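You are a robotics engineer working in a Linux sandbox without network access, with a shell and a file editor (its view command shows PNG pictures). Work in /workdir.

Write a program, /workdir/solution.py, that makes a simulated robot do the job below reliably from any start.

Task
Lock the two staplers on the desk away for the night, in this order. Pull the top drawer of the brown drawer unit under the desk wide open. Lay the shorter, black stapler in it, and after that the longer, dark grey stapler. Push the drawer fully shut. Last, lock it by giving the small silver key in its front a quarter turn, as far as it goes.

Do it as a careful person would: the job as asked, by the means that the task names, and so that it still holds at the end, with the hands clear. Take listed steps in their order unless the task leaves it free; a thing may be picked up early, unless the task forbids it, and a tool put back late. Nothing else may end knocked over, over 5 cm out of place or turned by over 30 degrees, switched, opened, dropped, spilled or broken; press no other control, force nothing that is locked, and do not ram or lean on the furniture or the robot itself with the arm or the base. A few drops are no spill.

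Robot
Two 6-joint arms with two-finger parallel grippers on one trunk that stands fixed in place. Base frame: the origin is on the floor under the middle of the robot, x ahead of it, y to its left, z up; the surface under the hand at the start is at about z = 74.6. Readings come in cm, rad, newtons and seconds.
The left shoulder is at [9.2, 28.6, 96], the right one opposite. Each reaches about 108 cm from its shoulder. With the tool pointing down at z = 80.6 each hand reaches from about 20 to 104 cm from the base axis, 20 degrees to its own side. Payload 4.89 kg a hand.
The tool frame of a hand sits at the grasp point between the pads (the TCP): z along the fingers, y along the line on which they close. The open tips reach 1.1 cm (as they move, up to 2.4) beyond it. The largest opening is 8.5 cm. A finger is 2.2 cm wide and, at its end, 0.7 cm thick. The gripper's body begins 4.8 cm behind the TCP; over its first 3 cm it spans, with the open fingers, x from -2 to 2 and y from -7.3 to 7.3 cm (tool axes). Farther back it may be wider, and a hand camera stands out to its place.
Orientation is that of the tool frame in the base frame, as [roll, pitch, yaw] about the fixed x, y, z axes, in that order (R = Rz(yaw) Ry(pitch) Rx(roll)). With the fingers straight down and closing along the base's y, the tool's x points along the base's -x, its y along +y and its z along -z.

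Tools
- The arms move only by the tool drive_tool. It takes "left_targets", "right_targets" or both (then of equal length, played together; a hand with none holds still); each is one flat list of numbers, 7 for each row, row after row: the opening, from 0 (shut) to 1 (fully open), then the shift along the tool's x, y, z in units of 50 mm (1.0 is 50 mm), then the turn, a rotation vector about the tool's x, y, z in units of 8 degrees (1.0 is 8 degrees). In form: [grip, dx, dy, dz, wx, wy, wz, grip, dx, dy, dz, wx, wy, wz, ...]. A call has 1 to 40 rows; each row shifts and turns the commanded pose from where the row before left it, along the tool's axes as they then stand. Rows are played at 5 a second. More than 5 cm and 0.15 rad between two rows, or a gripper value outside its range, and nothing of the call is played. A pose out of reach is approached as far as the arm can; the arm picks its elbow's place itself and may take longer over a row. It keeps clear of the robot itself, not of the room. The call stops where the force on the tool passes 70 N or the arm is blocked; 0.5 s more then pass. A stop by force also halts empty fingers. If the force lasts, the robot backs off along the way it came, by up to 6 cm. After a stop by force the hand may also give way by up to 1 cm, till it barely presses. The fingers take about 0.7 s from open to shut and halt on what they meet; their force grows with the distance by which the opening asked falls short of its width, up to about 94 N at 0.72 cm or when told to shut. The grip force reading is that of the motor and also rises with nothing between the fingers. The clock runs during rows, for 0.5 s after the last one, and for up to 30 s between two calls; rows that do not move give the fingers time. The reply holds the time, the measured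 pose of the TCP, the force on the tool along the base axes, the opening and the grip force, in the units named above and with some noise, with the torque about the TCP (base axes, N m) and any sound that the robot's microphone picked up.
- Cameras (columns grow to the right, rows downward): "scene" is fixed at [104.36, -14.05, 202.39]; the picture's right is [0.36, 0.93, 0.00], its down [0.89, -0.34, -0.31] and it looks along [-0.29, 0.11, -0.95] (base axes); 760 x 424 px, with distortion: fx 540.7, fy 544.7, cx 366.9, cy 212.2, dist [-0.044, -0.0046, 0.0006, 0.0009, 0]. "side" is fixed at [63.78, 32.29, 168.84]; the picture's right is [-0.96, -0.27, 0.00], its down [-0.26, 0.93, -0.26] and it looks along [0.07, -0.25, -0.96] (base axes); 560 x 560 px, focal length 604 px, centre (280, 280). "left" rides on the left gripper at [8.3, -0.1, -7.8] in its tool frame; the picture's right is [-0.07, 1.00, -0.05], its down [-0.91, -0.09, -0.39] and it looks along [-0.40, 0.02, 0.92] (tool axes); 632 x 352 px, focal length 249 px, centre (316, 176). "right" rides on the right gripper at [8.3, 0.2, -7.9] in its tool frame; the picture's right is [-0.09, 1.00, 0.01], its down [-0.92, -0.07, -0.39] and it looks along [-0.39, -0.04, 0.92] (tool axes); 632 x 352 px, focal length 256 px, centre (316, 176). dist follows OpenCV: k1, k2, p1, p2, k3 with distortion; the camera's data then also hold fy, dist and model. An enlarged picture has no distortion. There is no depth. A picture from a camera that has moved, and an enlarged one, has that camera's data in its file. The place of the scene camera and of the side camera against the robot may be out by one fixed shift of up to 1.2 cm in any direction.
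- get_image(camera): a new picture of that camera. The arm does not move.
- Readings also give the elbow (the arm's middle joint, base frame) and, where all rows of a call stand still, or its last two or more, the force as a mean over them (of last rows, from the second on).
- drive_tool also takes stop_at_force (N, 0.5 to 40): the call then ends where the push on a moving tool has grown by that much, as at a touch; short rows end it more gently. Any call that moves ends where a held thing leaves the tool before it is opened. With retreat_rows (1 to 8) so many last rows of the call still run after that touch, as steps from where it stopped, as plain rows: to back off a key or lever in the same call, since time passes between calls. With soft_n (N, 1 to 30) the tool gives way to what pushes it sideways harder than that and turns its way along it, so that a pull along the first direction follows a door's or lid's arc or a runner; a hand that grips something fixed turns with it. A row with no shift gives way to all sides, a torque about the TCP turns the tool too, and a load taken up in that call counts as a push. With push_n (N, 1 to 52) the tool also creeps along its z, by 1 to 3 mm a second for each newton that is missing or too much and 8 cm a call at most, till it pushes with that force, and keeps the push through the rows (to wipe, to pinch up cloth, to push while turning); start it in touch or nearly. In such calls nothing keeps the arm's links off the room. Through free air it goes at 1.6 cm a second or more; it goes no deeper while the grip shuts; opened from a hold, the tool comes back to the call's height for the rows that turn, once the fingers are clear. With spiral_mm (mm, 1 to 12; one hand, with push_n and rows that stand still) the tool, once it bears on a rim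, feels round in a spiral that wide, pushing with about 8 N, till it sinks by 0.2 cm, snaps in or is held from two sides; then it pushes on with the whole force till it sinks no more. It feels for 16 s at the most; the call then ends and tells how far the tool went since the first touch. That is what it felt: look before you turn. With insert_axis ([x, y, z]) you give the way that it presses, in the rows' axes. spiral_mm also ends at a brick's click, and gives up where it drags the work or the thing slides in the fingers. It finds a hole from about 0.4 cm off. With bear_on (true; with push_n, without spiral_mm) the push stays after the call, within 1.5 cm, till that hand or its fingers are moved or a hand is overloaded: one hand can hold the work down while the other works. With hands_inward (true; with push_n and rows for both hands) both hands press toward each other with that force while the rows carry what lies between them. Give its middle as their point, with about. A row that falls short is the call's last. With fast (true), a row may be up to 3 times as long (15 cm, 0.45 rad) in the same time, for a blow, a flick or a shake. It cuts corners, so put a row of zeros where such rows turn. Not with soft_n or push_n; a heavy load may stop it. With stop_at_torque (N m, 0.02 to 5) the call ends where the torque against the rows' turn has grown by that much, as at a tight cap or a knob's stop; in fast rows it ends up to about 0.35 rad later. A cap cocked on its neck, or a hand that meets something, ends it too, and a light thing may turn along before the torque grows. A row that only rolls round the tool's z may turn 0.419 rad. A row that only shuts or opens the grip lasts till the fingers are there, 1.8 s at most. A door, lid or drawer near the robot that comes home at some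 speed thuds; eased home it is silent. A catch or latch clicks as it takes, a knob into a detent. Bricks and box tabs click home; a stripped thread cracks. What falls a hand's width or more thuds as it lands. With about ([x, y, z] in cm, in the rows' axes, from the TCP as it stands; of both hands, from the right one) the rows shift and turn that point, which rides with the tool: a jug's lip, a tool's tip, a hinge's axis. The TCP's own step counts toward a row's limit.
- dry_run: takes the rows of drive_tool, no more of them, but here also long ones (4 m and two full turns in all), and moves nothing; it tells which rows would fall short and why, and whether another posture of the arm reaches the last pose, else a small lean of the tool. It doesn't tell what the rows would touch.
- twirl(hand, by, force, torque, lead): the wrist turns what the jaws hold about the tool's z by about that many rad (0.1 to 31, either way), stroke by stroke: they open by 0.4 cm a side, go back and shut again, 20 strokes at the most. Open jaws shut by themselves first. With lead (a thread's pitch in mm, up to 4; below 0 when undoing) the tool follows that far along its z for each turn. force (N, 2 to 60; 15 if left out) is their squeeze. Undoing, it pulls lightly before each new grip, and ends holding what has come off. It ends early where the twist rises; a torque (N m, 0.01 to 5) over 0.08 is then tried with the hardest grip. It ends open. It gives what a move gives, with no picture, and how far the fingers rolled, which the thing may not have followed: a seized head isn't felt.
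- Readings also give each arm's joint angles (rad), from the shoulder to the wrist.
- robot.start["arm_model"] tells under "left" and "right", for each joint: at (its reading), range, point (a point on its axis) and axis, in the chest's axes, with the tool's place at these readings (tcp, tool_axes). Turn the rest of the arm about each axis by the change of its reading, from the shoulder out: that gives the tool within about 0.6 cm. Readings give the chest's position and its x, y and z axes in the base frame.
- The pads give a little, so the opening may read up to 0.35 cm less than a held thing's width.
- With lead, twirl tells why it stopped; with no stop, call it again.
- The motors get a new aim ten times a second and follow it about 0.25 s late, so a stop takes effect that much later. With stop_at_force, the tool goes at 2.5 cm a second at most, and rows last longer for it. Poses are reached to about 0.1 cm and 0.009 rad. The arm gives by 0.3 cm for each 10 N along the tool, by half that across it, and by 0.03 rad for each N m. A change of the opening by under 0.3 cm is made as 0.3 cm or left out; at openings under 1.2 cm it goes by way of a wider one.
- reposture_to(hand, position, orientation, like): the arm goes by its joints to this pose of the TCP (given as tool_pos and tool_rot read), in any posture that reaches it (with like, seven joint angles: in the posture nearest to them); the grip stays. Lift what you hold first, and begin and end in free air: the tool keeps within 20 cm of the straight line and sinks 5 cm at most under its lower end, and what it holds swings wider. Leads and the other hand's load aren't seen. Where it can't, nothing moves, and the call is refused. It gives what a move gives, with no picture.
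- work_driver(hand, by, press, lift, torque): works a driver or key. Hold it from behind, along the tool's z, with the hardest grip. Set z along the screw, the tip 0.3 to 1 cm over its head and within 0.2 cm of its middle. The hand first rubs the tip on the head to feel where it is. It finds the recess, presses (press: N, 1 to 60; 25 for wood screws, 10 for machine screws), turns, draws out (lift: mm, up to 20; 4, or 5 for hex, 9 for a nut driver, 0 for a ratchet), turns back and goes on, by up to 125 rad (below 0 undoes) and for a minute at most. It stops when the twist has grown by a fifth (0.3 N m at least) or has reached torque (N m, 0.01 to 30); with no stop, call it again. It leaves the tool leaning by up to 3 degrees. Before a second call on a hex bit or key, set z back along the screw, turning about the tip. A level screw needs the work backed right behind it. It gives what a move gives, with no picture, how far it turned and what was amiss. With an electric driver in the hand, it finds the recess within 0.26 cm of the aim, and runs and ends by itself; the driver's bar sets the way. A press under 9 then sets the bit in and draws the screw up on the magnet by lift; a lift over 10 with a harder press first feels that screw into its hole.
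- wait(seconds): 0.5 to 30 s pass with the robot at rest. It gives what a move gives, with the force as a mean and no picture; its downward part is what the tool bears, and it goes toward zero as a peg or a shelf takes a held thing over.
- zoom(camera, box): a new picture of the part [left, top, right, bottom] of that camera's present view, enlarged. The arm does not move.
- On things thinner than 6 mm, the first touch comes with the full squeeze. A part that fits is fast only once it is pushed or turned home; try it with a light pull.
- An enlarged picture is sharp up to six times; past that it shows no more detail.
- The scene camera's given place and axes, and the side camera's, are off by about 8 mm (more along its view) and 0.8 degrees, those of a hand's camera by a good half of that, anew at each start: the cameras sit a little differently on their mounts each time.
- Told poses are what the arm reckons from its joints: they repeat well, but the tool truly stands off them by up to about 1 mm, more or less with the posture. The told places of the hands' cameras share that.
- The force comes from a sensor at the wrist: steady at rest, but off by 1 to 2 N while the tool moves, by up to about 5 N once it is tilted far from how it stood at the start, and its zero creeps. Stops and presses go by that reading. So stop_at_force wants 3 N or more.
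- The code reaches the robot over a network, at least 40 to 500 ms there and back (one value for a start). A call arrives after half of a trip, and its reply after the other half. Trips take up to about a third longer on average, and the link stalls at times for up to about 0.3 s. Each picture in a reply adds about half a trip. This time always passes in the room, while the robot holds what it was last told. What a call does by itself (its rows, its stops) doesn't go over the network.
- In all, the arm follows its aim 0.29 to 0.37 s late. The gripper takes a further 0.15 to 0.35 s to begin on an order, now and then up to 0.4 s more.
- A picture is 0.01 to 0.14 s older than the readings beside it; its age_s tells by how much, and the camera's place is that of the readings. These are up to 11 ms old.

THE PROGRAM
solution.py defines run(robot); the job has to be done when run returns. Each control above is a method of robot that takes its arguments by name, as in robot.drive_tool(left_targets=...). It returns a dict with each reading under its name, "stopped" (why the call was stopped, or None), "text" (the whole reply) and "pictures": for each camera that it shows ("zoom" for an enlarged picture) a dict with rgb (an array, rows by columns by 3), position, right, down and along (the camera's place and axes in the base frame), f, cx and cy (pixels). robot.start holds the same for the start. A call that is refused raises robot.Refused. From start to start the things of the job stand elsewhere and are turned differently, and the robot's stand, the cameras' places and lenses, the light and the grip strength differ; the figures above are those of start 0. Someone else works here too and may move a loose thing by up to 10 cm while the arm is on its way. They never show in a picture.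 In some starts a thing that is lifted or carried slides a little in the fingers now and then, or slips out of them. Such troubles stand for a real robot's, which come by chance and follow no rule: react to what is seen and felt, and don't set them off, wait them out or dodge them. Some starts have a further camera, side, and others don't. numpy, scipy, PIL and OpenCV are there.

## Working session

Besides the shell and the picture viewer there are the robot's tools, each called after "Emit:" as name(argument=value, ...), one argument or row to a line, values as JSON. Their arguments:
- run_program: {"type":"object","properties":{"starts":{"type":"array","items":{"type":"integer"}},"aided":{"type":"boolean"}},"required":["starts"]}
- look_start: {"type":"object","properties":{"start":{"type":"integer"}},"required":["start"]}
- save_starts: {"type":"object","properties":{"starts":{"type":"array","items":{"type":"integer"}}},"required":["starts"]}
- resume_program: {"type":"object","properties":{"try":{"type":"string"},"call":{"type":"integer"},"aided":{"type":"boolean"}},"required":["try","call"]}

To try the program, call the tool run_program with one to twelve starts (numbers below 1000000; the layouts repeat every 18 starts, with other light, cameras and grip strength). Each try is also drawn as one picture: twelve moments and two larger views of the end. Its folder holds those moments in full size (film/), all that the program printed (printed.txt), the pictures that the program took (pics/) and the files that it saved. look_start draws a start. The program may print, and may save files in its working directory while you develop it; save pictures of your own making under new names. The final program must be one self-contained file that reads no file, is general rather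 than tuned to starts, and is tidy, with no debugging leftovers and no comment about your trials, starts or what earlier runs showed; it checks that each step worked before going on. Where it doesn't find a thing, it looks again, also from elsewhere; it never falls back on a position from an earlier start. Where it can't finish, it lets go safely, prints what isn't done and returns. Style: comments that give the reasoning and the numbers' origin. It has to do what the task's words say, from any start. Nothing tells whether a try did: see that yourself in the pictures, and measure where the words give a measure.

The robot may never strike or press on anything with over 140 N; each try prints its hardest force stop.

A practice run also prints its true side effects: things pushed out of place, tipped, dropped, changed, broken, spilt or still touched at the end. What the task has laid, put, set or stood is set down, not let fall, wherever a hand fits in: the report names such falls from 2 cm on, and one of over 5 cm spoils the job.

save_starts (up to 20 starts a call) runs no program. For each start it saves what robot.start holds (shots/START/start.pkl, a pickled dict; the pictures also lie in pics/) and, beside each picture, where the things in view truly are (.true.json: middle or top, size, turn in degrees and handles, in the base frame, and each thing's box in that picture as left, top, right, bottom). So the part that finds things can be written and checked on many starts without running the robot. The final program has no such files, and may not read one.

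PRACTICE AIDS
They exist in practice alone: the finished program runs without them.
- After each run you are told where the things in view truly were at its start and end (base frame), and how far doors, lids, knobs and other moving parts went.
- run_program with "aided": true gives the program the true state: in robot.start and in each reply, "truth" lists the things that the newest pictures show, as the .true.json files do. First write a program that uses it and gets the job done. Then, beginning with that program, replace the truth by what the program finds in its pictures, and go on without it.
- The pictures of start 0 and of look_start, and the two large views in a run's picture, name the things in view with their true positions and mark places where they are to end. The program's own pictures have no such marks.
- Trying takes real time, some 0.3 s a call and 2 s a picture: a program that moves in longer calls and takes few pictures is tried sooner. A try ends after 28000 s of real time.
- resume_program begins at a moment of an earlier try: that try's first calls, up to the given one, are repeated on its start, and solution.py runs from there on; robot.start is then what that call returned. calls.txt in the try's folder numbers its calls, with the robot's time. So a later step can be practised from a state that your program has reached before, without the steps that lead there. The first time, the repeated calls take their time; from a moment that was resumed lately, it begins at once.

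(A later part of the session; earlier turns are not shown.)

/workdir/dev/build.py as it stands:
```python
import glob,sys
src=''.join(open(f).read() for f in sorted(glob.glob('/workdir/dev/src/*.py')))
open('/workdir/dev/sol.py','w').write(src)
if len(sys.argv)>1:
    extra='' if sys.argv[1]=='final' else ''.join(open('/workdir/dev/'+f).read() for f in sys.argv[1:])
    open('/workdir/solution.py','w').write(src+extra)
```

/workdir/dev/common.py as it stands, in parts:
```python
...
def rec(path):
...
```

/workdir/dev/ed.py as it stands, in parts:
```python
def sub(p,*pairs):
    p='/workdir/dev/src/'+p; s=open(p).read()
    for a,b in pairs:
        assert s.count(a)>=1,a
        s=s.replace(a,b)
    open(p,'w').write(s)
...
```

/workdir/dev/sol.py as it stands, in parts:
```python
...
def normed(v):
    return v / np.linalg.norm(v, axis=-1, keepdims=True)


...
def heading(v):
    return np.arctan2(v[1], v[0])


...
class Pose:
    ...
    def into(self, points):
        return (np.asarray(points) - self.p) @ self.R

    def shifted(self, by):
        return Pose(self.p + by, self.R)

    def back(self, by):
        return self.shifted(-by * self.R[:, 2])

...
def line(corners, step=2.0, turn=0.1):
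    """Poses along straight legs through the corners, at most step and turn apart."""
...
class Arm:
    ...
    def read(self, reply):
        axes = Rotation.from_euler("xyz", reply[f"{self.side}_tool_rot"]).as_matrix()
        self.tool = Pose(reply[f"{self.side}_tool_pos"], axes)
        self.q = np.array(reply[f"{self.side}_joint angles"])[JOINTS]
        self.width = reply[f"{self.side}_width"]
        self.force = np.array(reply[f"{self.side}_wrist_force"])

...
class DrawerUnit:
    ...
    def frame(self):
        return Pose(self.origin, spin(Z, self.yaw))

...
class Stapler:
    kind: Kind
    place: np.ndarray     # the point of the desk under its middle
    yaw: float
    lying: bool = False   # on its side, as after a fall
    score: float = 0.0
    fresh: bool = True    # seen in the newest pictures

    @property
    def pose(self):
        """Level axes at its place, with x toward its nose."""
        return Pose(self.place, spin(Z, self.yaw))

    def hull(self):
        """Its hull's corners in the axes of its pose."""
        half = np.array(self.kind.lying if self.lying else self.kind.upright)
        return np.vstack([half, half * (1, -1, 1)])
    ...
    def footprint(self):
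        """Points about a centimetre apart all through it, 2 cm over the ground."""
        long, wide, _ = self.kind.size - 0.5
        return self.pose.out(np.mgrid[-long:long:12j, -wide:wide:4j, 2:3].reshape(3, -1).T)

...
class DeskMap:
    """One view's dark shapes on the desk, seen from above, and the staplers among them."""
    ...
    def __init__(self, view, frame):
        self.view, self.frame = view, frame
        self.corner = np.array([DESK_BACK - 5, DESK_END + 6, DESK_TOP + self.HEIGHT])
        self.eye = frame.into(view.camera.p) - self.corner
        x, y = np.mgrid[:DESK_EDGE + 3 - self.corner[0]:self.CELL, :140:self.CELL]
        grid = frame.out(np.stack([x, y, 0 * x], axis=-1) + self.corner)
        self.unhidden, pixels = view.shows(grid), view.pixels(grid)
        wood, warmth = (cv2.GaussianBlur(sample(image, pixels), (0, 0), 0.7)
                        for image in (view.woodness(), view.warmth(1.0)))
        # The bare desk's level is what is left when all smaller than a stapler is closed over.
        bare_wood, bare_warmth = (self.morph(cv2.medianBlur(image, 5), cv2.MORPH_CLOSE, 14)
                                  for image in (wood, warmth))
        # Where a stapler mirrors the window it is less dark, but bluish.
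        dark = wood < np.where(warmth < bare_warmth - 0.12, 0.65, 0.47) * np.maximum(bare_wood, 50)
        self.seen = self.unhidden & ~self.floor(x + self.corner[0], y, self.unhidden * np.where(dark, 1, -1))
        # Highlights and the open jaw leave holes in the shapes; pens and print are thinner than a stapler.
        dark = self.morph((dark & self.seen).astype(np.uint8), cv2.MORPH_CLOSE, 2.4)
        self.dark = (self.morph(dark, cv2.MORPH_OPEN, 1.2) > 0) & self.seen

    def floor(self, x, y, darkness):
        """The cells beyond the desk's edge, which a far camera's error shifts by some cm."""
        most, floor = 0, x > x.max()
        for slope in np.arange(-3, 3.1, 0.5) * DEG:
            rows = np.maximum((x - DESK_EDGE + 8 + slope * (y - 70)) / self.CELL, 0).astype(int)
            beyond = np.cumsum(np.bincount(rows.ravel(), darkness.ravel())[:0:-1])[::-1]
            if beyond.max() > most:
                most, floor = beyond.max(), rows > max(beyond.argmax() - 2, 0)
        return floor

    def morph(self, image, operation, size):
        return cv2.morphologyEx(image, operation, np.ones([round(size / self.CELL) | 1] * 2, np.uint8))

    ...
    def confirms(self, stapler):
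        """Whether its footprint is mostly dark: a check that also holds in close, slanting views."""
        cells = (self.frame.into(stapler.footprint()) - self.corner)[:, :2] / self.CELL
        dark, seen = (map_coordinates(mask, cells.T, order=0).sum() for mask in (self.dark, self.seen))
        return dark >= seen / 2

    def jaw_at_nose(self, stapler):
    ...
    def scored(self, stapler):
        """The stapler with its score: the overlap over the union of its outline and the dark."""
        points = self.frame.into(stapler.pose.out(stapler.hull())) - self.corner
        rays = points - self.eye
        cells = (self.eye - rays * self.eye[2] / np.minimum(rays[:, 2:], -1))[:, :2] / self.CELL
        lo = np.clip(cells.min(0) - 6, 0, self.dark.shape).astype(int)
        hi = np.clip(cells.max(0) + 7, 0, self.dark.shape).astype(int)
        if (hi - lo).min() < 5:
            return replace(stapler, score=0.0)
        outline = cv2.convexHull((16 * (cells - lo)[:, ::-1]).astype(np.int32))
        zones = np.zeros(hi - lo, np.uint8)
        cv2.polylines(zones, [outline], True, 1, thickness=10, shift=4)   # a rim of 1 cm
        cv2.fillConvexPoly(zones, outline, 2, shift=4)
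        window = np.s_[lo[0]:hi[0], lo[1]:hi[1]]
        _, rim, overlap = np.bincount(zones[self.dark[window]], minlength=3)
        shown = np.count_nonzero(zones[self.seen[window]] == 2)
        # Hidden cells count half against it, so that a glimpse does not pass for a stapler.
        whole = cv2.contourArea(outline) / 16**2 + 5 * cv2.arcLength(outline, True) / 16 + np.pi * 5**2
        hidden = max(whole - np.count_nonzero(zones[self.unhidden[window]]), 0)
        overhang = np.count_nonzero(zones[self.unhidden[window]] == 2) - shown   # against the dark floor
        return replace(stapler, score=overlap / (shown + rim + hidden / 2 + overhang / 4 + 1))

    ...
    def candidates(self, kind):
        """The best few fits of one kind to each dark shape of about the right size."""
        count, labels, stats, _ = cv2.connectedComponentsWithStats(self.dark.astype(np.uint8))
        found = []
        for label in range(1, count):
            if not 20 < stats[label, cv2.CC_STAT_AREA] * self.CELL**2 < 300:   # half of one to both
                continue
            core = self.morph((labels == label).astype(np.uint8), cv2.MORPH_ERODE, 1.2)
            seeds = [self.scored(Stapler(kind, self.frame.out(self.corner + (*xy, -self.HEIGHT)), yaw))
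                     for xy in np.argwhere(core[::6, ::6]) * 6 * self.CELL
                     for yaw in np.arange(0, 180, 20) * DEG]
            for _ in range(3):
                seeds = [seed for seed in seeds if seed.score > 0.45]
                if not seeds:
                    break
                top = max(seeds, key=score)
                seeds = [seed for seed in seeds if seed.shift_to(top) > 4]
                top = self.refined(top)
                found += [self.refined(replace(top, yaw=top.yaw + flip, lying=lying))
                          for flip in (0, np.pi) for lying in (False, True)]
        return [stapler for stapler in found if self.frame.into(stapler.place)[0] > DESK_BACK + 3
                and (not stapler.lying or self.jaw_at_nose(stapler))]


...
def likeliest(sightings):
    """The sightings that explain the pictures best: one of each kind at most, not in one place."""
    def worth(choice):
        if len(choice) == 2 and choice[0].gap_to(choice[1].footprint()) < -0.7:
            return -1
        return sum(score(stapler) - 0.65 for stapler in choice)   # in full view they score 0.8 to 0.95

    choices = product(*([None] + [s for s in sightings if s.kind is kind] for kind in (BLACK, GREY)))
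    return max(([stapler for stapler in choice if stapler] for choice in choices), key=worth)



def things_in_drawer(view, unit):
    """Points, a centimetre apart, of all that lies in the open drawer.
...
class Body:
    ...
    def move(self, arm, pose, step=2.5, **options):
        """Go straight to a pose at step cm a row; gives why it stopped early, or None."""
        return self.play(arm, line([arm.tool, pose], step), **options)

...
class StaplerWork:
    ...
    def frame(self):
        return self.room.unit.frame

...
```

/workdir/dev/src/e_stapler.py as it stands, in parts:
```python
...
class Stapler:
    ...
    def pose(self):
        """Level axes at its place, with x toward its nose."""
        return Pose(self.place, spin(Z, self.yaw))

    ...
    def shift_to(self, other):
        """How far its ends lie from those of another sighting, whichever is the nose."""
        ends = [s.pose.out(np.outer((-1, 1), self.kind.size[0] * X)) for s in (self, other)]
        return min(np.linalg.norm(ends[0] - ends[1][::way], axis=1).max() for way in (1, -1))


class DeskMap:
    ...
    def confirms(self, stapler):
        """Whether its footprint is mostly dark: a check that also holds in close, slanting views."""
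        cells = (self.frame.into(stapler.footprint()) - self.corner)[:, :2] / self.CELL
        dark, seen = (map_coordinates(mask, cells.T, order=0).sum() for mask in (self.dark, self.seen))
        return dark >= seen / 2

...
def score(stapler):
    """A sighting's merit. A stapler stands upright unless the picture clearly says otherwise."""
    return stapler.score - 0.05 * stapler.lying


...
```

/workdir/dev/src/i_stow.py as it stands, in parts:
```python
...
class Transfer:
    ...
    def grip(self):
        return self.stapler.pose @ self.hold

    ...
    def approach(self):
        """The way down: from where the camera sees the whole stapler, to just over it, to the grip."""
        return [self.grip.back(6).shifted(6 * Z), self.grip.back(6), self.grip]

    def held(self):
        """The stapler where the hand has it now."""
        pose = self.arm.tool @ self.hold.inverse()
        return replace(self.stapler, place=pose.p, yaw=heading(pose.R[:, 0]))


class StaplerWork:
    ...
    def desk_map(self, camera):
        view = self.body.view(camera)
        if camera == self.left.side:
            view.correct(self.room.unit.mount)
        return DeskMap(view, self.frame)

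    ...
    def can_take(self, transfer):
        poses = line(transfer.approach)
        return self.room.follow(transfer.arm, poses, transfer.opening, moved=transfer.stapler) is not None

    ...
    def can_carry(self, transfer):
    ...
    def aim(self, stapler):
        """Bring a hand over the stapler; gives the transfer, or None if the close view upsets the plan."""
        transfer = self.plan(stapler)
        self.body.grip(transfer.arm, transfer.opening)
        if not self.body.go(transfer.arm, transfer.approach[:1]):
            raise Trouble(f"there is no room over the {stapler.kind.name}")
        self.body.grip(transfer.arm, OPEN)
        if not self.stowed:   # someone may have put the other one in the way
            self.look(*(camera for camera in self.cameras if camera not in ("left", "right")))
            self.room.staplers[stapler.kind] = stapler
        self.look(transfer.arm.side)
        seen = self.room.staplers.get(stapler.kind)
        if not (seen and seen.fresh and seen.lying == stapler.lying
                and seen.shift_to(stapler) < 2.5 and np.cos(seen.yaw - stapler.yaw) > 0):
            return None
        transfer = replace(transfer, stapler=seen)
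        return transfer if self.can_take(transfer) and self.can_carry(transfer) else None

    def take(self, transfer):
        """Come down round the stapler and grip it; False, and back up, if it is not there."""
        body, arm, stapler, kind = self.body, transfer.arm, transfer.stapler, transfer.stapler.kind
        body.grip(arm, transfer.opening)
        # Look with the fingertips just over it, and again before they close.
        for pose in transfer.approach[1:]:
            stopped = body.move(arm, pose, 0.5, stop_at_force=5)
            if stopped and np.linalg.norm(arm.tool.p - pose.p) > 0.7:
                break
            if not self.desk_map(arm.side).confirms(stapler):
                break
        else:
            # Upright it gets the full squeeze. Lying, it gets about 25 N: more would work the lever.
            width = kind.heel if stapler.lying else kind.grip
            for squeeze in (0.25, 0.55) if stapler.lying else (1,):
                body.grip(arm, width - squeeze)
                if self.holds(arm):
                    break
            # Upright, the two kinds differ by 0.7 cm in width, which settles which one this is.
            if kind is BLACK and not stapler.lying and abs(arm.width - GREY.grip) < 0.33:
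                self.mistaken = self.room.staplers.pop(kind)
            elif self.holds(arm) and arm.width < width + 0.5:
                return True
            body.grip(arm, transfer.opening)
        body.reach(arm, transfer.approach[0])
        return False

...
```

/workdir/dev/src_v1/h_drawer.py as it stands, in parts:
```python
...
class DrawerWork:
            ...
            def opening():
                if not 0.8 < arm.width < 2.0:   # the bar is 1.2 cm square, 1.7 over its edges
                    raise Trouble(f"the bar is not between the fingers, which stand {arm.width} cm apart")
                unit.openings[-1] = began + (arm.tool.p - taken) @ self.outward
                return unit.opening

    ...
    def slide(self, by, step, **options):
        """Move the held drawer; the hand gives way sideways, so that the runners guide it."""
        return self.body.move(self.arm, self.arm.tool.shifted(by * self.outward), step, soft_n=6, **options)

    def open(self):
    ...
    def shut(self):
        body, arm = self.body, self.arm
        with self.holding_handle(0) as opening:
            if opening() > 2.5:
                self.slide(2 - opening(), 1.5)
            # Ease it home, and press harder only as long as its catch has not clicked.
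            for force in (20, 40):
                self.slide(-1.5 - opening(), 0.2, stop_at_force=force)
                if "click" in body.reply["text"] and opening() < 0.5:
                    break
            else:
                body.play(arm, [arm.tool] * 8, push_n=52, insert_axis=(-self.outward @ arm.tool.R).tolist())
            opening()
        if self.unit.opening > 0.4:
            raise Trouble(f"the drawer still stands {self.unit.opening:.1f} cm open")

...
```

```bash
cd /workdir/dev; cat ed.py; cat > p1.py <<'E'
from ed import *
sub('e_stapler.py',
('''    fresh: bool = True    # seen in the newest pictures
''','''    fresh: bool = True    # seen in the newest pictures
    close: bool = False   # seen by a hand that hovered over it
'''),
('''        dark = wood < np.where(warmth < bare_warmth - 0.12, 0.65, 0.47) * np.maximum(bare_wood, 50)
        self.seen = self.unhidden & ~self.floor(x + self.corner[0], y, self.unhidden * np.where(dark, 1, -1))
        # Highlights and the open jaw leave holes in the shapes; pens and print are thinner than a stapler.
        dark = self.morph((dark & self.seen).astype(np.uint8), cv2.MORPH_CLOSE, 2.4)
        self.dark = (self.morph(dark, cv2.MORPH_OPEN, 1.2) > 0) & self.seen
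''','''        self.dark = wood < np.where(warmth < bare_warmth - 0.12, 0.65, 0.47) * np.maximum(bare_wood, 50)
        self.seen = self.unhidden & ~self.floor(x + self.corner[0], y)
        # Highlights and the open jaw leave holes in the shapes; pens and print are thinner than a stapler.
        shapes = self.morph((self.dark & self.seen).astype(np.uint8), cv2.MORPH_CLOSE, 2.4)
        self.shapes = (self.morph(shapes, cv2.MORPH_OPEN, 1.2) > 0) & self.seen
'''),
('''    def floor(self, x, y, darkness):''','''    def floor(self, x, y):'''),
('''        most, floor = 0, x > x.max()
''','''        most, floor, darkness = 0, x > x.max(), self.unhidden * np.where(self.dark, 1, -1)
'''),
('''        dark, seen = (map_coordinates(mask, cells.T, order=0).sum() for mask in (self.dark, self.seen))
        return dark >= seen / 2
''','''        dark, shown = (map_coordinates(mask, cells.T, order=0) for mask in (self.dark, self.unhidden))
        return dark[shown].sum() >= shown.sum() / 2
'''),
('zones[self.dark[window]]','zones[self.shapes[window]]'),
('connectedComponentsWithStats(self.dark.astype','connectedComponentsWithStats(self.shapes.astype'),
('''key=worth)



def things''','''key=worth)


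def things'''))
E
python3 p1.py; python3 build.py; cat > t_conf.py <<'E'
from common import *
import sol
from scipy.ndimage import map_coordinates
out=[]
for r in sorted(glob.glob('/workdir/runs/0*')):
    n=os.path.basename(r)
    if int(n[:3])<int(sys.argv[1]) or not os.path.exists(r+'/pics.pkl'): continue
    try: V=rec(n)
    except Exception as e: print(n,e); continue
    row=[]
    for v in V:
        if 'take.desk_map' not in v.name: continue
        m=sol.DeskMap(v,v.F); tp=np.array(v.read[v.cam+'_tool_pos'])
        if not v.known: continue
        k=min(v.known,key=lambda k:np.linalg.norm(k[1]-tp)); s=sol.Stapler(sol.BLACK if 'black' in k[0] else sol.GREY,k[1],k[2],k[3])
        cells=(m.frame.into(s.footprint())-m.corner)[:,:2]/m.CELL
        d,sh=(map_coordinates(a,cells.T,order=0) for a in (m.dark,m.unhidden))
        row.append('%s%s%.2f'%(k[0][0],'L'*k[3],d[sh].mean()))
    print(n,*row)
E
python3 t_conf.py 8
```

```text
def sub(p,*pairs):
    p='/workdir/dev/src/'+p; s=open(p).read()
    for a,b in pairs:
        assert s.count(a)>=1,a
        s=s.replace(a,b)
    open(p,'w').write(s)
def between(p,a,b,new):
    p='/workdir/dev/src/'+p; s=open(p).read(); i=s.index(a); j=s.index(b,i+1) if b else len(s)
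    open(p,'w').write(s[:i]+new+s[j:])
008_start56 b1.00 b0.96 b0.98 b0.96 g0.96 g0.96 gL0.85 gL0.93
008_start62 b0.96 b0.94 b0.96 b0.96 g0.96 g0.94 gL0.85 gL1.00
008_start76 b0.94 b0.92 bL0.94 bL0.92 bL0.94 bL0.94 g1.00 g1.00 g1.00 g1.00
008_start81 b1.00 b1.00 bL0.71 bL0.75 g1.00 g1.00 g1.00 g1.00
009_start64 b1.00 b1.00 bL0.83 bL0.94 gL1.00 gL0.95
009_start68 b1.00 b1.00 bL0.83 bL0.67 g0.96 g0.98 g0.96 g0.90 g1.00 g0.96 g1.00 g0.98
009_start72 b1.00 b1.00 bL0.83 bL0.74 g0.92 g0.94 g0.92 g0.94 g0.94 g0.96
009_start87 b0.98 b1.00
010_start57 b0.98 b0.81 g0.98 g1.00 g0.94 g0.96
010_start59 b0.96 b0.96 g0.92 g0.94 g0.98 g0.94
010_start65 b1.00 b0.85 b0.94 b0.83 g0.88 g0.85 gL0.98 gL0.97
010_start66 b0.96 b0.79 b0.90 b0.81 b0.94 b0.81 g0.92 g0.92 g0.94 g0.92
010_start67 b0.94 b0.83 b0.96 b0.94 g0.88 g0.85
010_start70 b1.00 b0.98 g0.98 g0.98 g0.98 g0.94
010_start78 b0.98 b0.94 g0.96 g0.90 g1.00 g0.92 g1.00 g0.92 g0.92 g0.94 g0.96 g0.92 g0.98 g0.92 g0.92 g0.92 g0.96 g0.90 g0.98 g0.94 g0.98 g0.92 g1.00 g0.90 g0.96 g0.90
010_start79 b0.94 b0.96 b0.88 b0.85 g1.00 g1.00
```

```bash
cd /workdir/dev; cat > p2.py <<'E'
from ed import *
sub('e_stapler.py',('''    close: bool = False   # seen by a hand that hovered over it
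''','''    looks: int = 0        # how often a hand that hovered over it has seen it here
'''))
sub('i_stow.py',
('''        return [self.grip.back(6).shifted(6 * Z), self.grip.back(6), self.grip]
''','''        over = self.grip.back(6)
        # Taken by the end away from the camera, it would reach out of the picture.
        away = max(-self.hold.p[0] * np.sign(self.hold.R[0, 0]) - 2, 0)
        return [over.shifted(6 * Z + away * normed(over.R[:, 0] * (1, 1, 0))), over, self.grip]
'''),
('''        if not (seen and seen.fresh and seen.lying == stapler.lying
                and seen.shift_to(stapler) < 2.5 and np.cos(seen.yaw - stapler.yaw) > 0):
            return None
        transfer = replace(transfer, stapler=seen)
        return transfer if self.can_take(transfer) and self.can_carry(transfer) else None
''','''        if not (seen and seen.fresh and seen.shift_to(stapler) < 2.5):
            return None
        seen.looks = stapler.looks = stapler.looks + 1
        refined = replace(transfer, stapler=seen)
        if (seen.lying == stapler.lying and np.cos(seen.yaw - stapler.yaw) > 0
                and self.can_take(refined) and self.can_carry(refined)):
            return refined
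        # A plan made on an earlier close look stands, unless this one shows a move or fits better.
        if seen.looks > 1 and seen.shift_to(stapler) < 1.2 and score(seen) < score(stapler) + 0.03:
            self.room.staplers[stapler.kind] = stapler
            return transfer
        return None
'''),
('''        # Look with the fingertips just over it, and again before they close.
''','''        # Check that it is still there, unless a second look from above has refuted such a doubt.
'''),
('''            if not self.desk_map(arm.side).confirms(stapler):
''','''            if stapler.looks < 2 and not self.desk_map(arm.side).confirms(stapler):
'''),
('''replace(self.stapler, place=pose.p, yaw=heading(pose.R[:, 0]))''','''replace(self.stapler, place=pose.p, yaw=heading(pose.R[:, 0]), looks=0)'''))
sub('h_drawer.py',
('''        """Move the held drawer; the hand gives way sideways, so that the runners guide it."""
        return self.body.move(self.arm, self.arm.tool.shifted(by * self.outward), step, soft_n=6, **options)
''','''        """Move the held drawer.

        Pulling, the hand gives way sideways, so that the runners guide it. Pushing, such a
        hand would veer round; by then the views of the open drawer give the runners' line.
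        """
        if by > 0:
            options["soft_n"] = 6
        self.body.move(self.arm, self.arm.tool.shifted(by * self.outward), step, **options)
'''),
('''                self.slide(2 - opening(), 1.5)
''','''                self.slide(2 - opening(), 0.9, stop_at_force=30)
'''))
E
python3 p2.py; python3 build.py; cat src/f_room.py src/b_arm.py src/c_view.py
```

```text
# ---------------------------------------------------------------- planning

class Room:
    """What the arms must keep clear of, and ways through it."""

    # Generous boxes round what the pictures show beside the unit, in unit axes.
    FURNITURE = [Box((-90, -30, -56), (DESK_EDGE, 220, DESK_TOP)),           # desk
                 Box((-90, -30, 0), (DESK_BACK, 170, DESK_TOP + 14)),        # its back row of things
                 Box((-90, -30, 0), (DESK_BACK - 2, 62, 68)),                # lamp and file box
                 Box((DESK_BACK, 112, 0), (-27, 170, DESK_TOP + 12)),        # scales
                 Box((DESK_BACK, 168, 0), (DESK_EDGE, 220, 55)),             # carton
                 Box((-60, FRONT_LEFT, -56), (FRONT_X, FRONT_RIGHT, UNIT_TOP)),
                 Box((FRONT_X, -HANDLE_HALF, -31), (BAR_HALF, HANDLE_HALF, -14)),   # lower handles
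                 Box((-90, -60, -56), (200, -32, 200)),                      # wall
                 Box((34, -33, -56), (84, -10, -16)),                        # suitcase
                 Box((46, 3, -56), (94, 50, -8)),                            # chair
                 Box((84, 3, -56), (100, 42, 29))]                           # its back
    # The shut top drawer: front, sides, bottom, the lock's barrel, the key's shaft, the handle.
    DRAWER = [Box((FRONT_X - FRONT_THICK, FRONT_LEFT, FRONT_JOINT), (FRONT_X, FRONT_RIGHT, FRONT_TOP)),
              Box((-45, -INSIDE_HALF - 2, FRONT_JOINT), (FRONT_X, -INSIDE_HALF, 1.5)),
              Box((-45, INSIDE_HALF, FRONT_JOINT), (FRONT_X, INSIDE_HALF + 2, 1.5)),
              Box((-45, -INSIDE_HALF, FRONT_JOINT), (FRONT_X, INSIDE_HALF, DRAWER_FLOOR)),
              Box(LOCK - (7, 1, 1), LOCK + (0, 1, 1)),
              Box(LOCK - 0.2, LOCK + (BOW_OUT + 1.2, 0.2, 0.2)),
              *handle_boxes(0, 0)]
    # The robot's crossbar, column and mast, in base axes.
    STAND = [Box((-14, -56, 73), (16, 56, 80)), Box((-10, -10, 0), (10, 10, 73)),
             Box((-13, -5, 80), (-3, 5, 200))]

    def __init__(self, arms):
        self.arms = arms
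        self.unit = None
        self.staplers = {}   # those on the desk, by kind, as last seen
        self.random = np.random.default_rng(0)

    def gaps(self, arm, q, width, openings=None, held=None, moved=None):
        """Free distance round each ball (posture, ball), less a margin of 0.3 of its radius.

        The drawer may be given an opening for each posture, one kind of stapler
        may be held, or one stapler thought of as standing elsewhere.
        """
        centres, radii = arm.balls(q, width)
        local = self.unit.frame.into(centres)
        slid = local - np.reshape(self.unit.opening if openings is None else openings, (-1, 1, 1)) * X
        staplers = self.staplers | ({moved.kind: moved} if moved else {})
        things = [stapler.box() for kind, stapler in staplers.items() if kind is not held]
        gaps = np.min([box.distance(points)
                       for boxes, points in ((self.FURNITURE, local), (self.DRAWER, slid),
                                             (self.STAND + things, centres))
                       for box in boxes], axis=0)

        def keep_from(first, others, sizes):
            apart = np.linalg.norm(centres[:, first:, None] - others[:, None], axis=-1) - sizes
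            gaps[:, first:] = np.minimum(gaps[:, first:], apart.min(-1))

        others, sizes = next(other for other in self.arms if other is not arm).standing()
        big = sizes > 1.5   # the wider margin to the other arm covers its fingers
        keep_from(0, others[None, big], sizes[big] + 6)
        keep_from(arm.WRIST, centres[:, :arm.FOREARM], radii[:arm.FOREARM] + 2)
        keep_from(arm.HAND, centres[:, arm.FOREARM:arm.WRIST], radii[arm.FOREARM:arm.WRIST] + 2)
        return gaps - 1.3 * radii

    def follow(self, arm, poses, width, wrist=1, **state):
        """Joint angles along the poses, or None if out of reach or too near to anything."""
        q = arm.solve(poses, wrist)
        return q if q is not None and self.gaps(arm, q, width, **state).min() >= 0 else None

    def route(self, arm, goal):
        """Postures from the present one to the goal, joined by free lines in joint space.

        Where the straight line is blocked, random branches grow from both ends till they meet.
        """
        ends = np.array([arm.q, goal])
        # In passing, each ball keeps 2 cm more than its margin, unless it has less at an end.
        wanted = np.minimum(self.gaps(arm, ends, arm.width).min(0) - 0.2, 2)

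        def free(a, b):
            q = np.linspace(a, b, int(np.abs(b - a).max() / 0.05) + 2)
            gaps = self.gaps(arm, q, arm.width)
            centres = arm.chain(q)[0][3] - arm.shoulder
            # The robot steers the wrist through its singular place itself, so leave more room there.
            return ((gaps >= wanted).all() and (gaps[np.abs(q[:, 4]) < SINGULAR, arm.HAND:] > 6).all()
                    and np.hypot(*centres.T[:2]).min() > arm.offset + 3)

        if free(*ends):
            return list(ends)
        trees = [[[end]] for end in ends]
        for turn in range(600):
            tree, other = trees[turn % 2], trees[1 - turn % 2]
            branch = tree[int(len(tree) * self.random.random() ** 2)]
            q = branch[-1] + self.random.random() * (0.6 * (other[0][0] - branch[-1])
                                                     + self.random.normal(0, 0.4, 6))
            if arm.leeway(q) < 0 or not free(branch[-1], q):
                continue
            tree.append(branch + [q])
            nearest = min(other, key=lambda path: np.linalg.norm(path[-1] - q))
            if free(q, nearest[-1]):
                path = (tree[-1] + nearest[::-1])[::1 - 2 * (turn % 2)]
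                for k in range(len(path) - 2, 0, -1):
                    if free(path[k - 1], path[k + 1]):
                        del path[k]
                return path
        raise Trouble(f"the {arm.side} arm finds no free way")


# ---------------------------------------------------------------- the arms

JOINTS = [0, 1, 3, 4, 5, 6]   # the third of the seven readings belongs to no joint
SINGULAR = 0.25               # with the fifth joint nearer to zero, rows would whirl the wrist


def tip_reach(width):
    """How far the fingertips stand beyond the TCP: they swing from 1.1 open to 2.4 shut."""
    return 2.4 - 1.3 * (width / OPEN) ** 3


class Arm:
    """Closed-form kinematics of one arm, and its shape as a set of balls.

    The sizes come from the robot's arm model. The right arm mirrors the left in
    y. A tool pose has two postures, told apart by the sign of the fifth joint
    ("wrist" +1 or -1); near zero between them the wrist is singular.
    """

    FOREARM, WRIST, HAND = 14, 23, 35   # where these parts begin in the list of balls

    def __init__(self, start, side):
        model = start["arm_model"][side]
        points, axes = np.array(model["point"])[JOINTS], np.array(model["axis"])[JOINTS]
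        self.side = side
        self.mirror = np.array([1, 1 if side == "left" else -1, 1])
        self.low, self.high = np.array(model["range"])[JOINTS].T
        self.shoulder = points[0] + start["chest position"]
        self.upper = np.linalg.norm(np.cross(points[2] - points[1], axes[1]))
        self.fore = np.linalg.norm(np.cross(points[3] - points[2], axes[1]))
        self.offset = abs((points[4] - points[0]) @ axes[1])
        self.neck = abs((points[5] - points[4]) @ axes[4])
        self.hand = abs((model["tcp"] - points[4]) @ axes[5])
        self.read(start)
        self.asked = min(self.width, OPEN)   # the opening that the rows ask for
        picture = start["pictures"][side]
        self.eye = self.tool.into(picture["position"])
        self.gaze = np.array(picture["along"]) @ self.tool.R

    def read(self, reply):
        axes = Rotation.from_euler("xyz", reply[f"{self.side}_tool_rot"]).as_matrix()
        self.tool = Pose(reply[f"{self.side}_tool_pos"], axes)
        self.q = np.array(reply[f"{self.side}_joint angles"])[JOINTS]
        self.width = reply[f"{self.side}_width"]
        self.force = np.array(reply[f"{self.side}_wrist_force"])

    def chain(self, q):
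        """For rows of joint angles: the joints' places, two of their axes, and the tool."""
        q = np.atleast_2d(q).T[:, :, None]
        ahead = np.cos(q[0]) * X - np.sin(q[0]) * Y
        across = np.cross(Z, ahead)

        def leaning(angle):
            return np.sin(angle) * ahead + np.cos(angle) * Z

        pitch = q[1] + q[2] - q[3]
        neck = leaning(pitch + np.pi / 2)
        z = -np.sin(q[4]) * leaning(pitch) - np.cos(q[4]) * across
        x = np.sin(q[5]) * np.cross(z, neck) - np.cos(q[5]) * neck
        links = [self.upper * leaning(q[1]), self.fore * leaning(q[1] + q[2]),
                 -self.offset * across, self.neck * neck, self.hand * z]
        places = self.shoulder + np.cumsum(links, axis=0) * self.mirror
        x, z = x * self.mirror, z * self.mirror
        axes = np.stack([x, np.cross(z, x), z], axis=-1)
        return places, across * self.mirror, neck * self.mirror, axes

    def poses(self, q):
        places, _, _, axes = self.chain(q)
        return [Pose(p, R) for p, R in zip(places[-1], axes)]

    def solve(self, poses, wrist=1):
        """Joint angles that follow closely spaced poses smoothly, or None."""
        x, z = (np.array([pose.R[:, k] for pose in poses]) * self.mirror for k in (0, 2))
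        centre = ([pose.p for pose in poses] - self.shoulder) * self.mirror - self.hand * z
        radius = np.hypot(centre[:, 0], centre[:, 1])
        if radius.min() < self.offset + 4:   # closer in, the shoulder is singular
            return None
        pan = heading(centre.T) + np.arcsin(self.offset / radius)
        ahead = np.outer(np.cos(pan), X) + np.outer(np.sin(pan), Y)
        across = np.cross(Z, ahead)
        neck = wrist * normed(np.cross(z, across) + 1e-9)
        end = centre - self.neck * neck
        far, high = (end * ahead).sum(1), end[:, 2]
        bend = (far**2 + high**2 - self.upper**2 - self.fore**2) / (2 * self.upper * self.fore)
        elbow = np.arccos(np.clip(bend, -1, 1))
        lift = np.arctan2(far, high) - np.arctan2(self.fore * np.sin(elbow),
                                                  self.upper + self.fore * np.cos(elbow))
        pitch = np.arctan2(-neck[:, 2], (neck * ahead).sum(1))
        swing = wrist * np.arccos(np.clip(-(z * across).sum(1), -1, 1))
        roll = np.arctan2((x * np.cross(z, neck)).sum(1), -(x * neck).sum(1))
        middle = (self.low + self.high) / 2
        q = middle + wrap(np.stack([-pan, lift, elbow, lift + elbow - pitch, swing, roll], 1) - middle)
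        jumps = np.abs(np.diff(q, axis=0)).max(initial=0) > 0.6
        return None if jumps or self.leeway(q) < 0 else q

    def leeway(self, q):
        """The least angle left before a joint's stop, a straight elbow or the singular wrist."""
        q = np.atleast_2d(q)
        stops = np.minimum(q - self.low, self.high - q).min()
        return min(stops - 0.06, q[:, 2].min() - 0.25, np.abs(q[:, 4]).min() - SINGULAR)

    def link_balls(self, q):
        """Centres (posture, ball, xyz) and radii of balls along the links.

        The tubes' radii and the upper arm's offset are read from pictures of the arm.
        """
        (elbow, first, second, third, tcp), across, neck, axes = self.chain(q)
        z = axes[:, :, 2]
        tubes = [(self.shoulder + 0 * across, self.shoulder - 17 * across, 7.0, 3),
                 (self.shoulder - 13.8 * across, elbow - 13.8 * across, 6.0, 8),
                 (elbow - 16 * across, elbow - across, 6.2, 3),
                 (elbow, first, 4.5, 9),
                 (first + 2 * across, second, 4.8, 4),
                 (second - 2 * neck, third, 4.8, 4),
                 (third - 2 * z, tcp - 15 * z, 4.8, 4)]
        centres = [a + s * (b - a) for a, b, _, n in tubes for s in np.linspace(0, 1, n)]
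        return np.stack(centres, 1), np.array([r for _, _, r, n in tubes for _ in range(n)])

    def hand_balls(self, q, width):
        """The same for the gripper's body, its camera and the fingers at an opening."""
        half, tip = width / 2, tip_reach(width)
        balls = [(*(self.eye - 1.5 * self.gaze), 2.6), (5.5, 0, -11, 1.8)]
        for s in (-1, 1):
            balls += [(0, s * 2.2, -11.3, 4.0), (0, s * 1.4, -7.6, 2.8)]
            for x in (-1, 1):
                balls += [(x, s * (half / 2 + 3.6), -6.6, 1.7), (x, s * (half + 1.3), tip - 5.6, 1.4)]
                balls += [(0.6 * x, s * (half + 0.7 * r), tip - depth, r)
                          for depth, r in ((0.5, 0.55), (1.5, 0.75), (2.6, 0.9), (3.9, 1.0))]
        balls = np.array(balls)
        places, _, _, axes = self.chain(q)
        return places[-1][:, None] + balls[:, :3] @ axes.transpose(0, 2, 1), balls[:, 3]

    def balls(self, q, width):
        """All the arm's balls, from the shoulder out."""
        links, hand = self.link_balls(q), self.hand_balls(q, width)
        return np.hstack([links[0], hand[0]]), np.hstack([links[1], hand[1]])

    def standing(self):
        """Its balls as it stands now."""
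        centres, radii = self.balls(self.q, self.width)
        return centres[0], radii


# ---------------------------------------------------------------- pictures

class View:
    """A picture with its camera and with the arms that may hide things in it."""

    def __init__(self, picture, arms):
        self.rgb = picture["rgb"].astype(np.float32)
        axes = np.stack([picture[k] for k in ("right", "down", "along")], axis=1)
        self.told = self.camera = Pose(picture["position"], axes)
        self.focal = np.array([picture["f"], picture.get("fy") or picture["f"]])
        self.centre = np.array([picture["cx"], picture["cy"]]) - 0.5   # as an array index
        self.dist = picture.get("dist")
        self.balls = [ball for arm in arms for ball in zip(*arm.standing())]

    def correct(self, mount):
        """Apply the camera's error on its mount: a shift and a turn in its own axes."""
        self.camera = self.told @ Pose(mount[:3], spin(mount[3:], 1))

    def pixels(self, points):
        local = self.camera.into(points)
        depth = np.maximum(local[..., 2], 1e-3)
        x, y = local[..., 0] / depth, local[..., 1] / depth
        if self.dist is not None:
            k1, k2, p1, p2, k3 = self.dist
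            x, y = np.clip(x, -1.2, 1.2), np.clip(y, -1.2, 1.2)
            r2 = np.minimum(x * x + y * y, 1.2)   # far outside the picture the series folds back
            gain = 1 + r2 * (k1 + r2 * (k2 + r2 * k3))
            x, y = (x * gain + 2 * p1 * x * y + p2 * (r2 + 2 * x * x),
                    y * gain + 2 * p2 * x * y + p1 * (r2 + 2 * y * y))
        return np.stack([x, y], axis=-1) * self.focal + self.centre

    def shows(self, points):
        """Which points lie in the picture and are not hidden by an arm or a finger."""
        pixels = self.pixels(points)
        seen = ((pixels > 2) & (pixels < np.array(self.rgb.shape[1::-1]) - 3)).all(-1)
        rays = points[seen] - self.camera.p
        lengths = np.linalg.norm(rays, axis=-1)
        free = np.ones(len(rays), bool)
        for centre, radius in self.balls:
            offset = centre - self.camera.p
            far = np.linalg.norm(offset)
            radius = radius + 0.7 + 0.015 * far   # the camera's place and axes are a little off
            if far > radius + 1.5:                # nearer balls are the camera's own housing
                free &= (rays @ offset < lengths * np.sqrt(far**2 - radius**2)) | (lengths < far)
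        seen[seen] = free
        return seen

    def warmth(self, blur):
        """Red against blue: about 0.2 on the brown fronts, below 0 on metal, floor and wall."""
        rgb = cv2.GaussianBlur(self.rgb, (0, 0), blur)
        return (rgb[..., 0] - rgb[..., 2]) / (rgb[..., 0] + rgb[..., 2] + 10)

    def woodness(self):
        """High on the pale desk and on paper, low on what is dark or bluish grey."""
        return self.rgb[..., 0] - 0.5 * self.rgb[..., 2]


def sample(image, pixels):
    return map_coordinates(image, [pixels[..., 1], pixels[..., 0]], order=1, mode="nearest")


def find_desk_edge(views):
    """The desk's front edge as (level direction out of the desk, a point of it), or None.

    It is the longest straight step from dark floor to pale wood. The pictures
    are laid onto the plane of the desk top, where only that step falls on the
    same line in all of them.
    """
    x, y = np.mgrid[-30:160, -130:130].astype(float)
    grid = np.stack([x, y, np.full_like(x, HANDLE_HEIGHT + DESK_TOP)], axis=-1)
    slope = np.zeros((2, *x.shape))
    for view in views:
        wood = view.woodness()
        wood = np.clip(wood / max(np.percentile(wood, 90), 50), 0, 1)
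        flat = cv2.GaussianBlur(sample(wood, view.pixels(grid)), (0, 0), 1)
        seen = cv2.erode(view.shows(grid).astype(np.uint8), np.ones((3, 3)))
        slope += np.array(np.gradient(flat)) * seen
    steep = np.hypot(*slope) > 0.04
    points, slope = grid[steep], slope[:, steep].T
    best, edge = 5.0, None   # a step along some 30 cm gives this much
    for angle in np.arange(-120, 120, 0.5) * DEG:
        inward = spin(Z, angle)[:, 0]
        facing = normed(slope) @ inward[:2] > 0.9
        votes, far = np.histogram(points[facing] @ inward, np.arange(15, 130, 0.5),
                                  weights=slope[facing] @ inward[:2])
        votes = np.convolve(votes, [0.25, 0.5, 0.5, 0.5, 0.25], "same")
        if votes.max() > best:
            best, edge = votes.max(), (-inward, far[votes.argmax()] * inward)
    return edge
```

```bash
cd /workdir/dev; (timeout 500 python3 t_plan.py 0 1 2 3 4 5 6 7 8 > /tmp/a.txt 2>&1 &  timeout 500 python3 t_plan.py 9 10 11 12 13 14 15 16 17 > /tmp/b.txt 2>&1; wait); cut -c1-160 /tmp/a.txt /tmp/b.txt | tail -40; python3 build.py rec.py
```

```text
0 (30, 0, 0, 1, 1) 0.0s b:l l20 o8.5 sh0 v[36, 12, 3] ->[15 -5] -180 0.1s [route 3 0.1s] g:l l20 o8.5 sh0 v[67, 12, 3] ->[15  5] 0 0.1s (30, 0, 0, 1, 1) 0.0s [r
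1 (30, 0, 0, 1, 1) 0.0s b:l l20 o8.5 sh0 v[62, 12, 3] ->[15 -5] 0 0.1s [route 3 0.1s] g:r l0 o8.5 sh0 v[] ->[-19  50] 0 0.2s g:l l20 o8.5 sh0 v[45, 12, 3] ->[15
2 (30, 0, 0, 1, 1) 0.0s b:l l0 o8.5 sh0 v[34, 12, 3] ->[15 -5] 0 0.1s [route 3 0.1s] g:l l0 o8.5 sh0 v[66, 12, 3] ->[15  5] 0 0.1s (30, 0, 0, 1, 1) 0.0s [route 
3 (30, 0, 0, 1, 1) 0.0s b:l l10 o8.5 sh0 v[62, 12, 3] ->[15 -5] 0 0.1s [route 3 0.1s] g:r l0 o8.5 sh0 v[] ->[-19  50] -2 0.2s g:l l10 o8.5 sh0 v[45, 12, 3] ->[1
4 (30, 0, 0, 1, 1) 0.0s b:l l0 o8.5 sh0 v[42, 12, 3] ->[15 -5] 0 0.1s [route 3 0.1s] g:l l0 o8.5 sh0 v[56, 12, 3] ->[15  5] -180 0.1s (30, 0, 0, 1, 1) 0.0s key(
5 (30, 0, 0, 1, 1) 0.0s b:l l20 o8.5 sh0 v[55, 12, 3] ->[15 -5] 0 0.1s [route 3 0.0s] g:r l0 o8.5 sh0 v[] ->[-19  50] 1 0.2s g:l l20 o8.5 sh0 v[45, 12, 3] ->[15
6 (40, 0, 2.5, 1, 1) 0.0s b:l l30 o8.5 sh-2 v[13, 6] ->[12 -5] -180 0.1s [route 3 0.0s] g:r l0 o8.5 sh0 v[] ->[-19  50] 3 0.2s g:l l30 o8.5 sh2 v[45, 13, 6] ->[
7 (40, 0, 0, 1, 1) 0.0s b:l l30 o8.5 sh-2 v[12, 3] ->[12 -5] -180 0.1s [route 3 0.0s] g:l l30 o8.5 sh-2 v[64, 12, 3] ->[12  5] -180 0.1s (40, 0, 0, 1, 1) 0.0s k
8 (30, 0, 0, 1, 1) 0.0s b:l l10 o8.5 sh0 v[43, 12, 3] ->[15 -5] 0 0.1s [route 3 0.1s] g:l l10 o8.5 sh0 v[63, 12, 3] ->[15  5] 0 0.1s (30, 0, 0, 1, 1) 0.0s key(2
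9 (30, 0, 0, 1, 1) 0.0s b:l l0 o8.5 sh0 v[25, 12, 3] ->[15 -5] 0 0.1s [route 3 0.1s] g:l l0 o8.5 sh0 v[62, 12, 3] ->[15  5] -180 0.1s (30, 0, 0, 1, 1) 0.0s key(
10 (30, 0, 0, 1, 1) 0.0s b:l l0 o8.5 sh0 v[12, 3] ->[15 -5] -180 0.2s [route 3 0.1s] g:l l10 o8.5 sh0 v[58, 12, 3] ->[15  5] 0 0.1s (30, 0, 0, 1, 1) 0.0s key(20
11 (30, 0, 0, 1, 1) 0.0s [route 3 0.0s] b:r l0 o8.5 sh0 v[] ->[-19  50] -3 0.2s b:l l10 o8.5 sh0 v[45, 12, 3] ->[15 -5] 0 0.1s g:l l30 o8.5 sh2 v[73, 12, 3] ->[
12 (30, 0, 0, 1, 1) 0.0s [route 3 0.0s] b:r l30 o8.5 sh2 v[] ->[-19  50] -1 0.2s b:l l20 o8.5 sh0 v[45, 12, 3] ->[15 -5] 0 0.1s g:l l30 o8.5 sh0 v[77, 12, 3] ->
13 (30, 0, 0, 1, 1) 0.0s [route 3 0.1s] b:r l0 o8.5 sh0 v[] ->[-19  50] -2 0.2s b:l l20 o8.5 sh0 v[45, 12, 3] ->[15 -5] 0 0.1s g:l l30 o8.5 sh0 v[12, 3] ->[12  
14 (30, 0, 0, 1, 1) 0.0s b:l l20 o8.5 sh0 v[27, 12, 3] ->[15 -5] -180 0.1s [route 3 0.1s] g:r l0 o8.5 sh0 v[] ->[-19  50] -4 0.2s g:l l0 o8.5 sh0 v[45, 12, 3] -
15 (30, 0, 0, 1, 1) 0.0s b:l l0 o8.5 sh0 v[31, 12, 3] ->[15 -5] 0 0.1s [route 3 0.1s] g:l l0 o8.5 sh0 v[63, 12, 3] ->[15  5] -180 0.1s (30, 0, 0, 1, 1) 0.0s key
16 (30, 0, 0, 1, 1) 0.0s b:l l20 o8.5 sh0 v[44, 12, 3] ->[15 -5] -180 0.1s [route 3 0.1s] g:r l0 o8.5 sh0 v[] ->[-19  50] 1 0.3s g:l l20 o8.5 sh0 v[45, 12, 3] -
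17 (30, 0, 0, 1, 1) 0.0s [route 3 0.0s] b:r l0 o8.5 sh0 v[] ->[-19  50] 2 0.3s b:l l20 o8.5 sh0 v[45, 12, 3] ->[15 -5] 0 0.1s g:r l0 o8.5 sh0 v[] ->[-19  50] 2 
```

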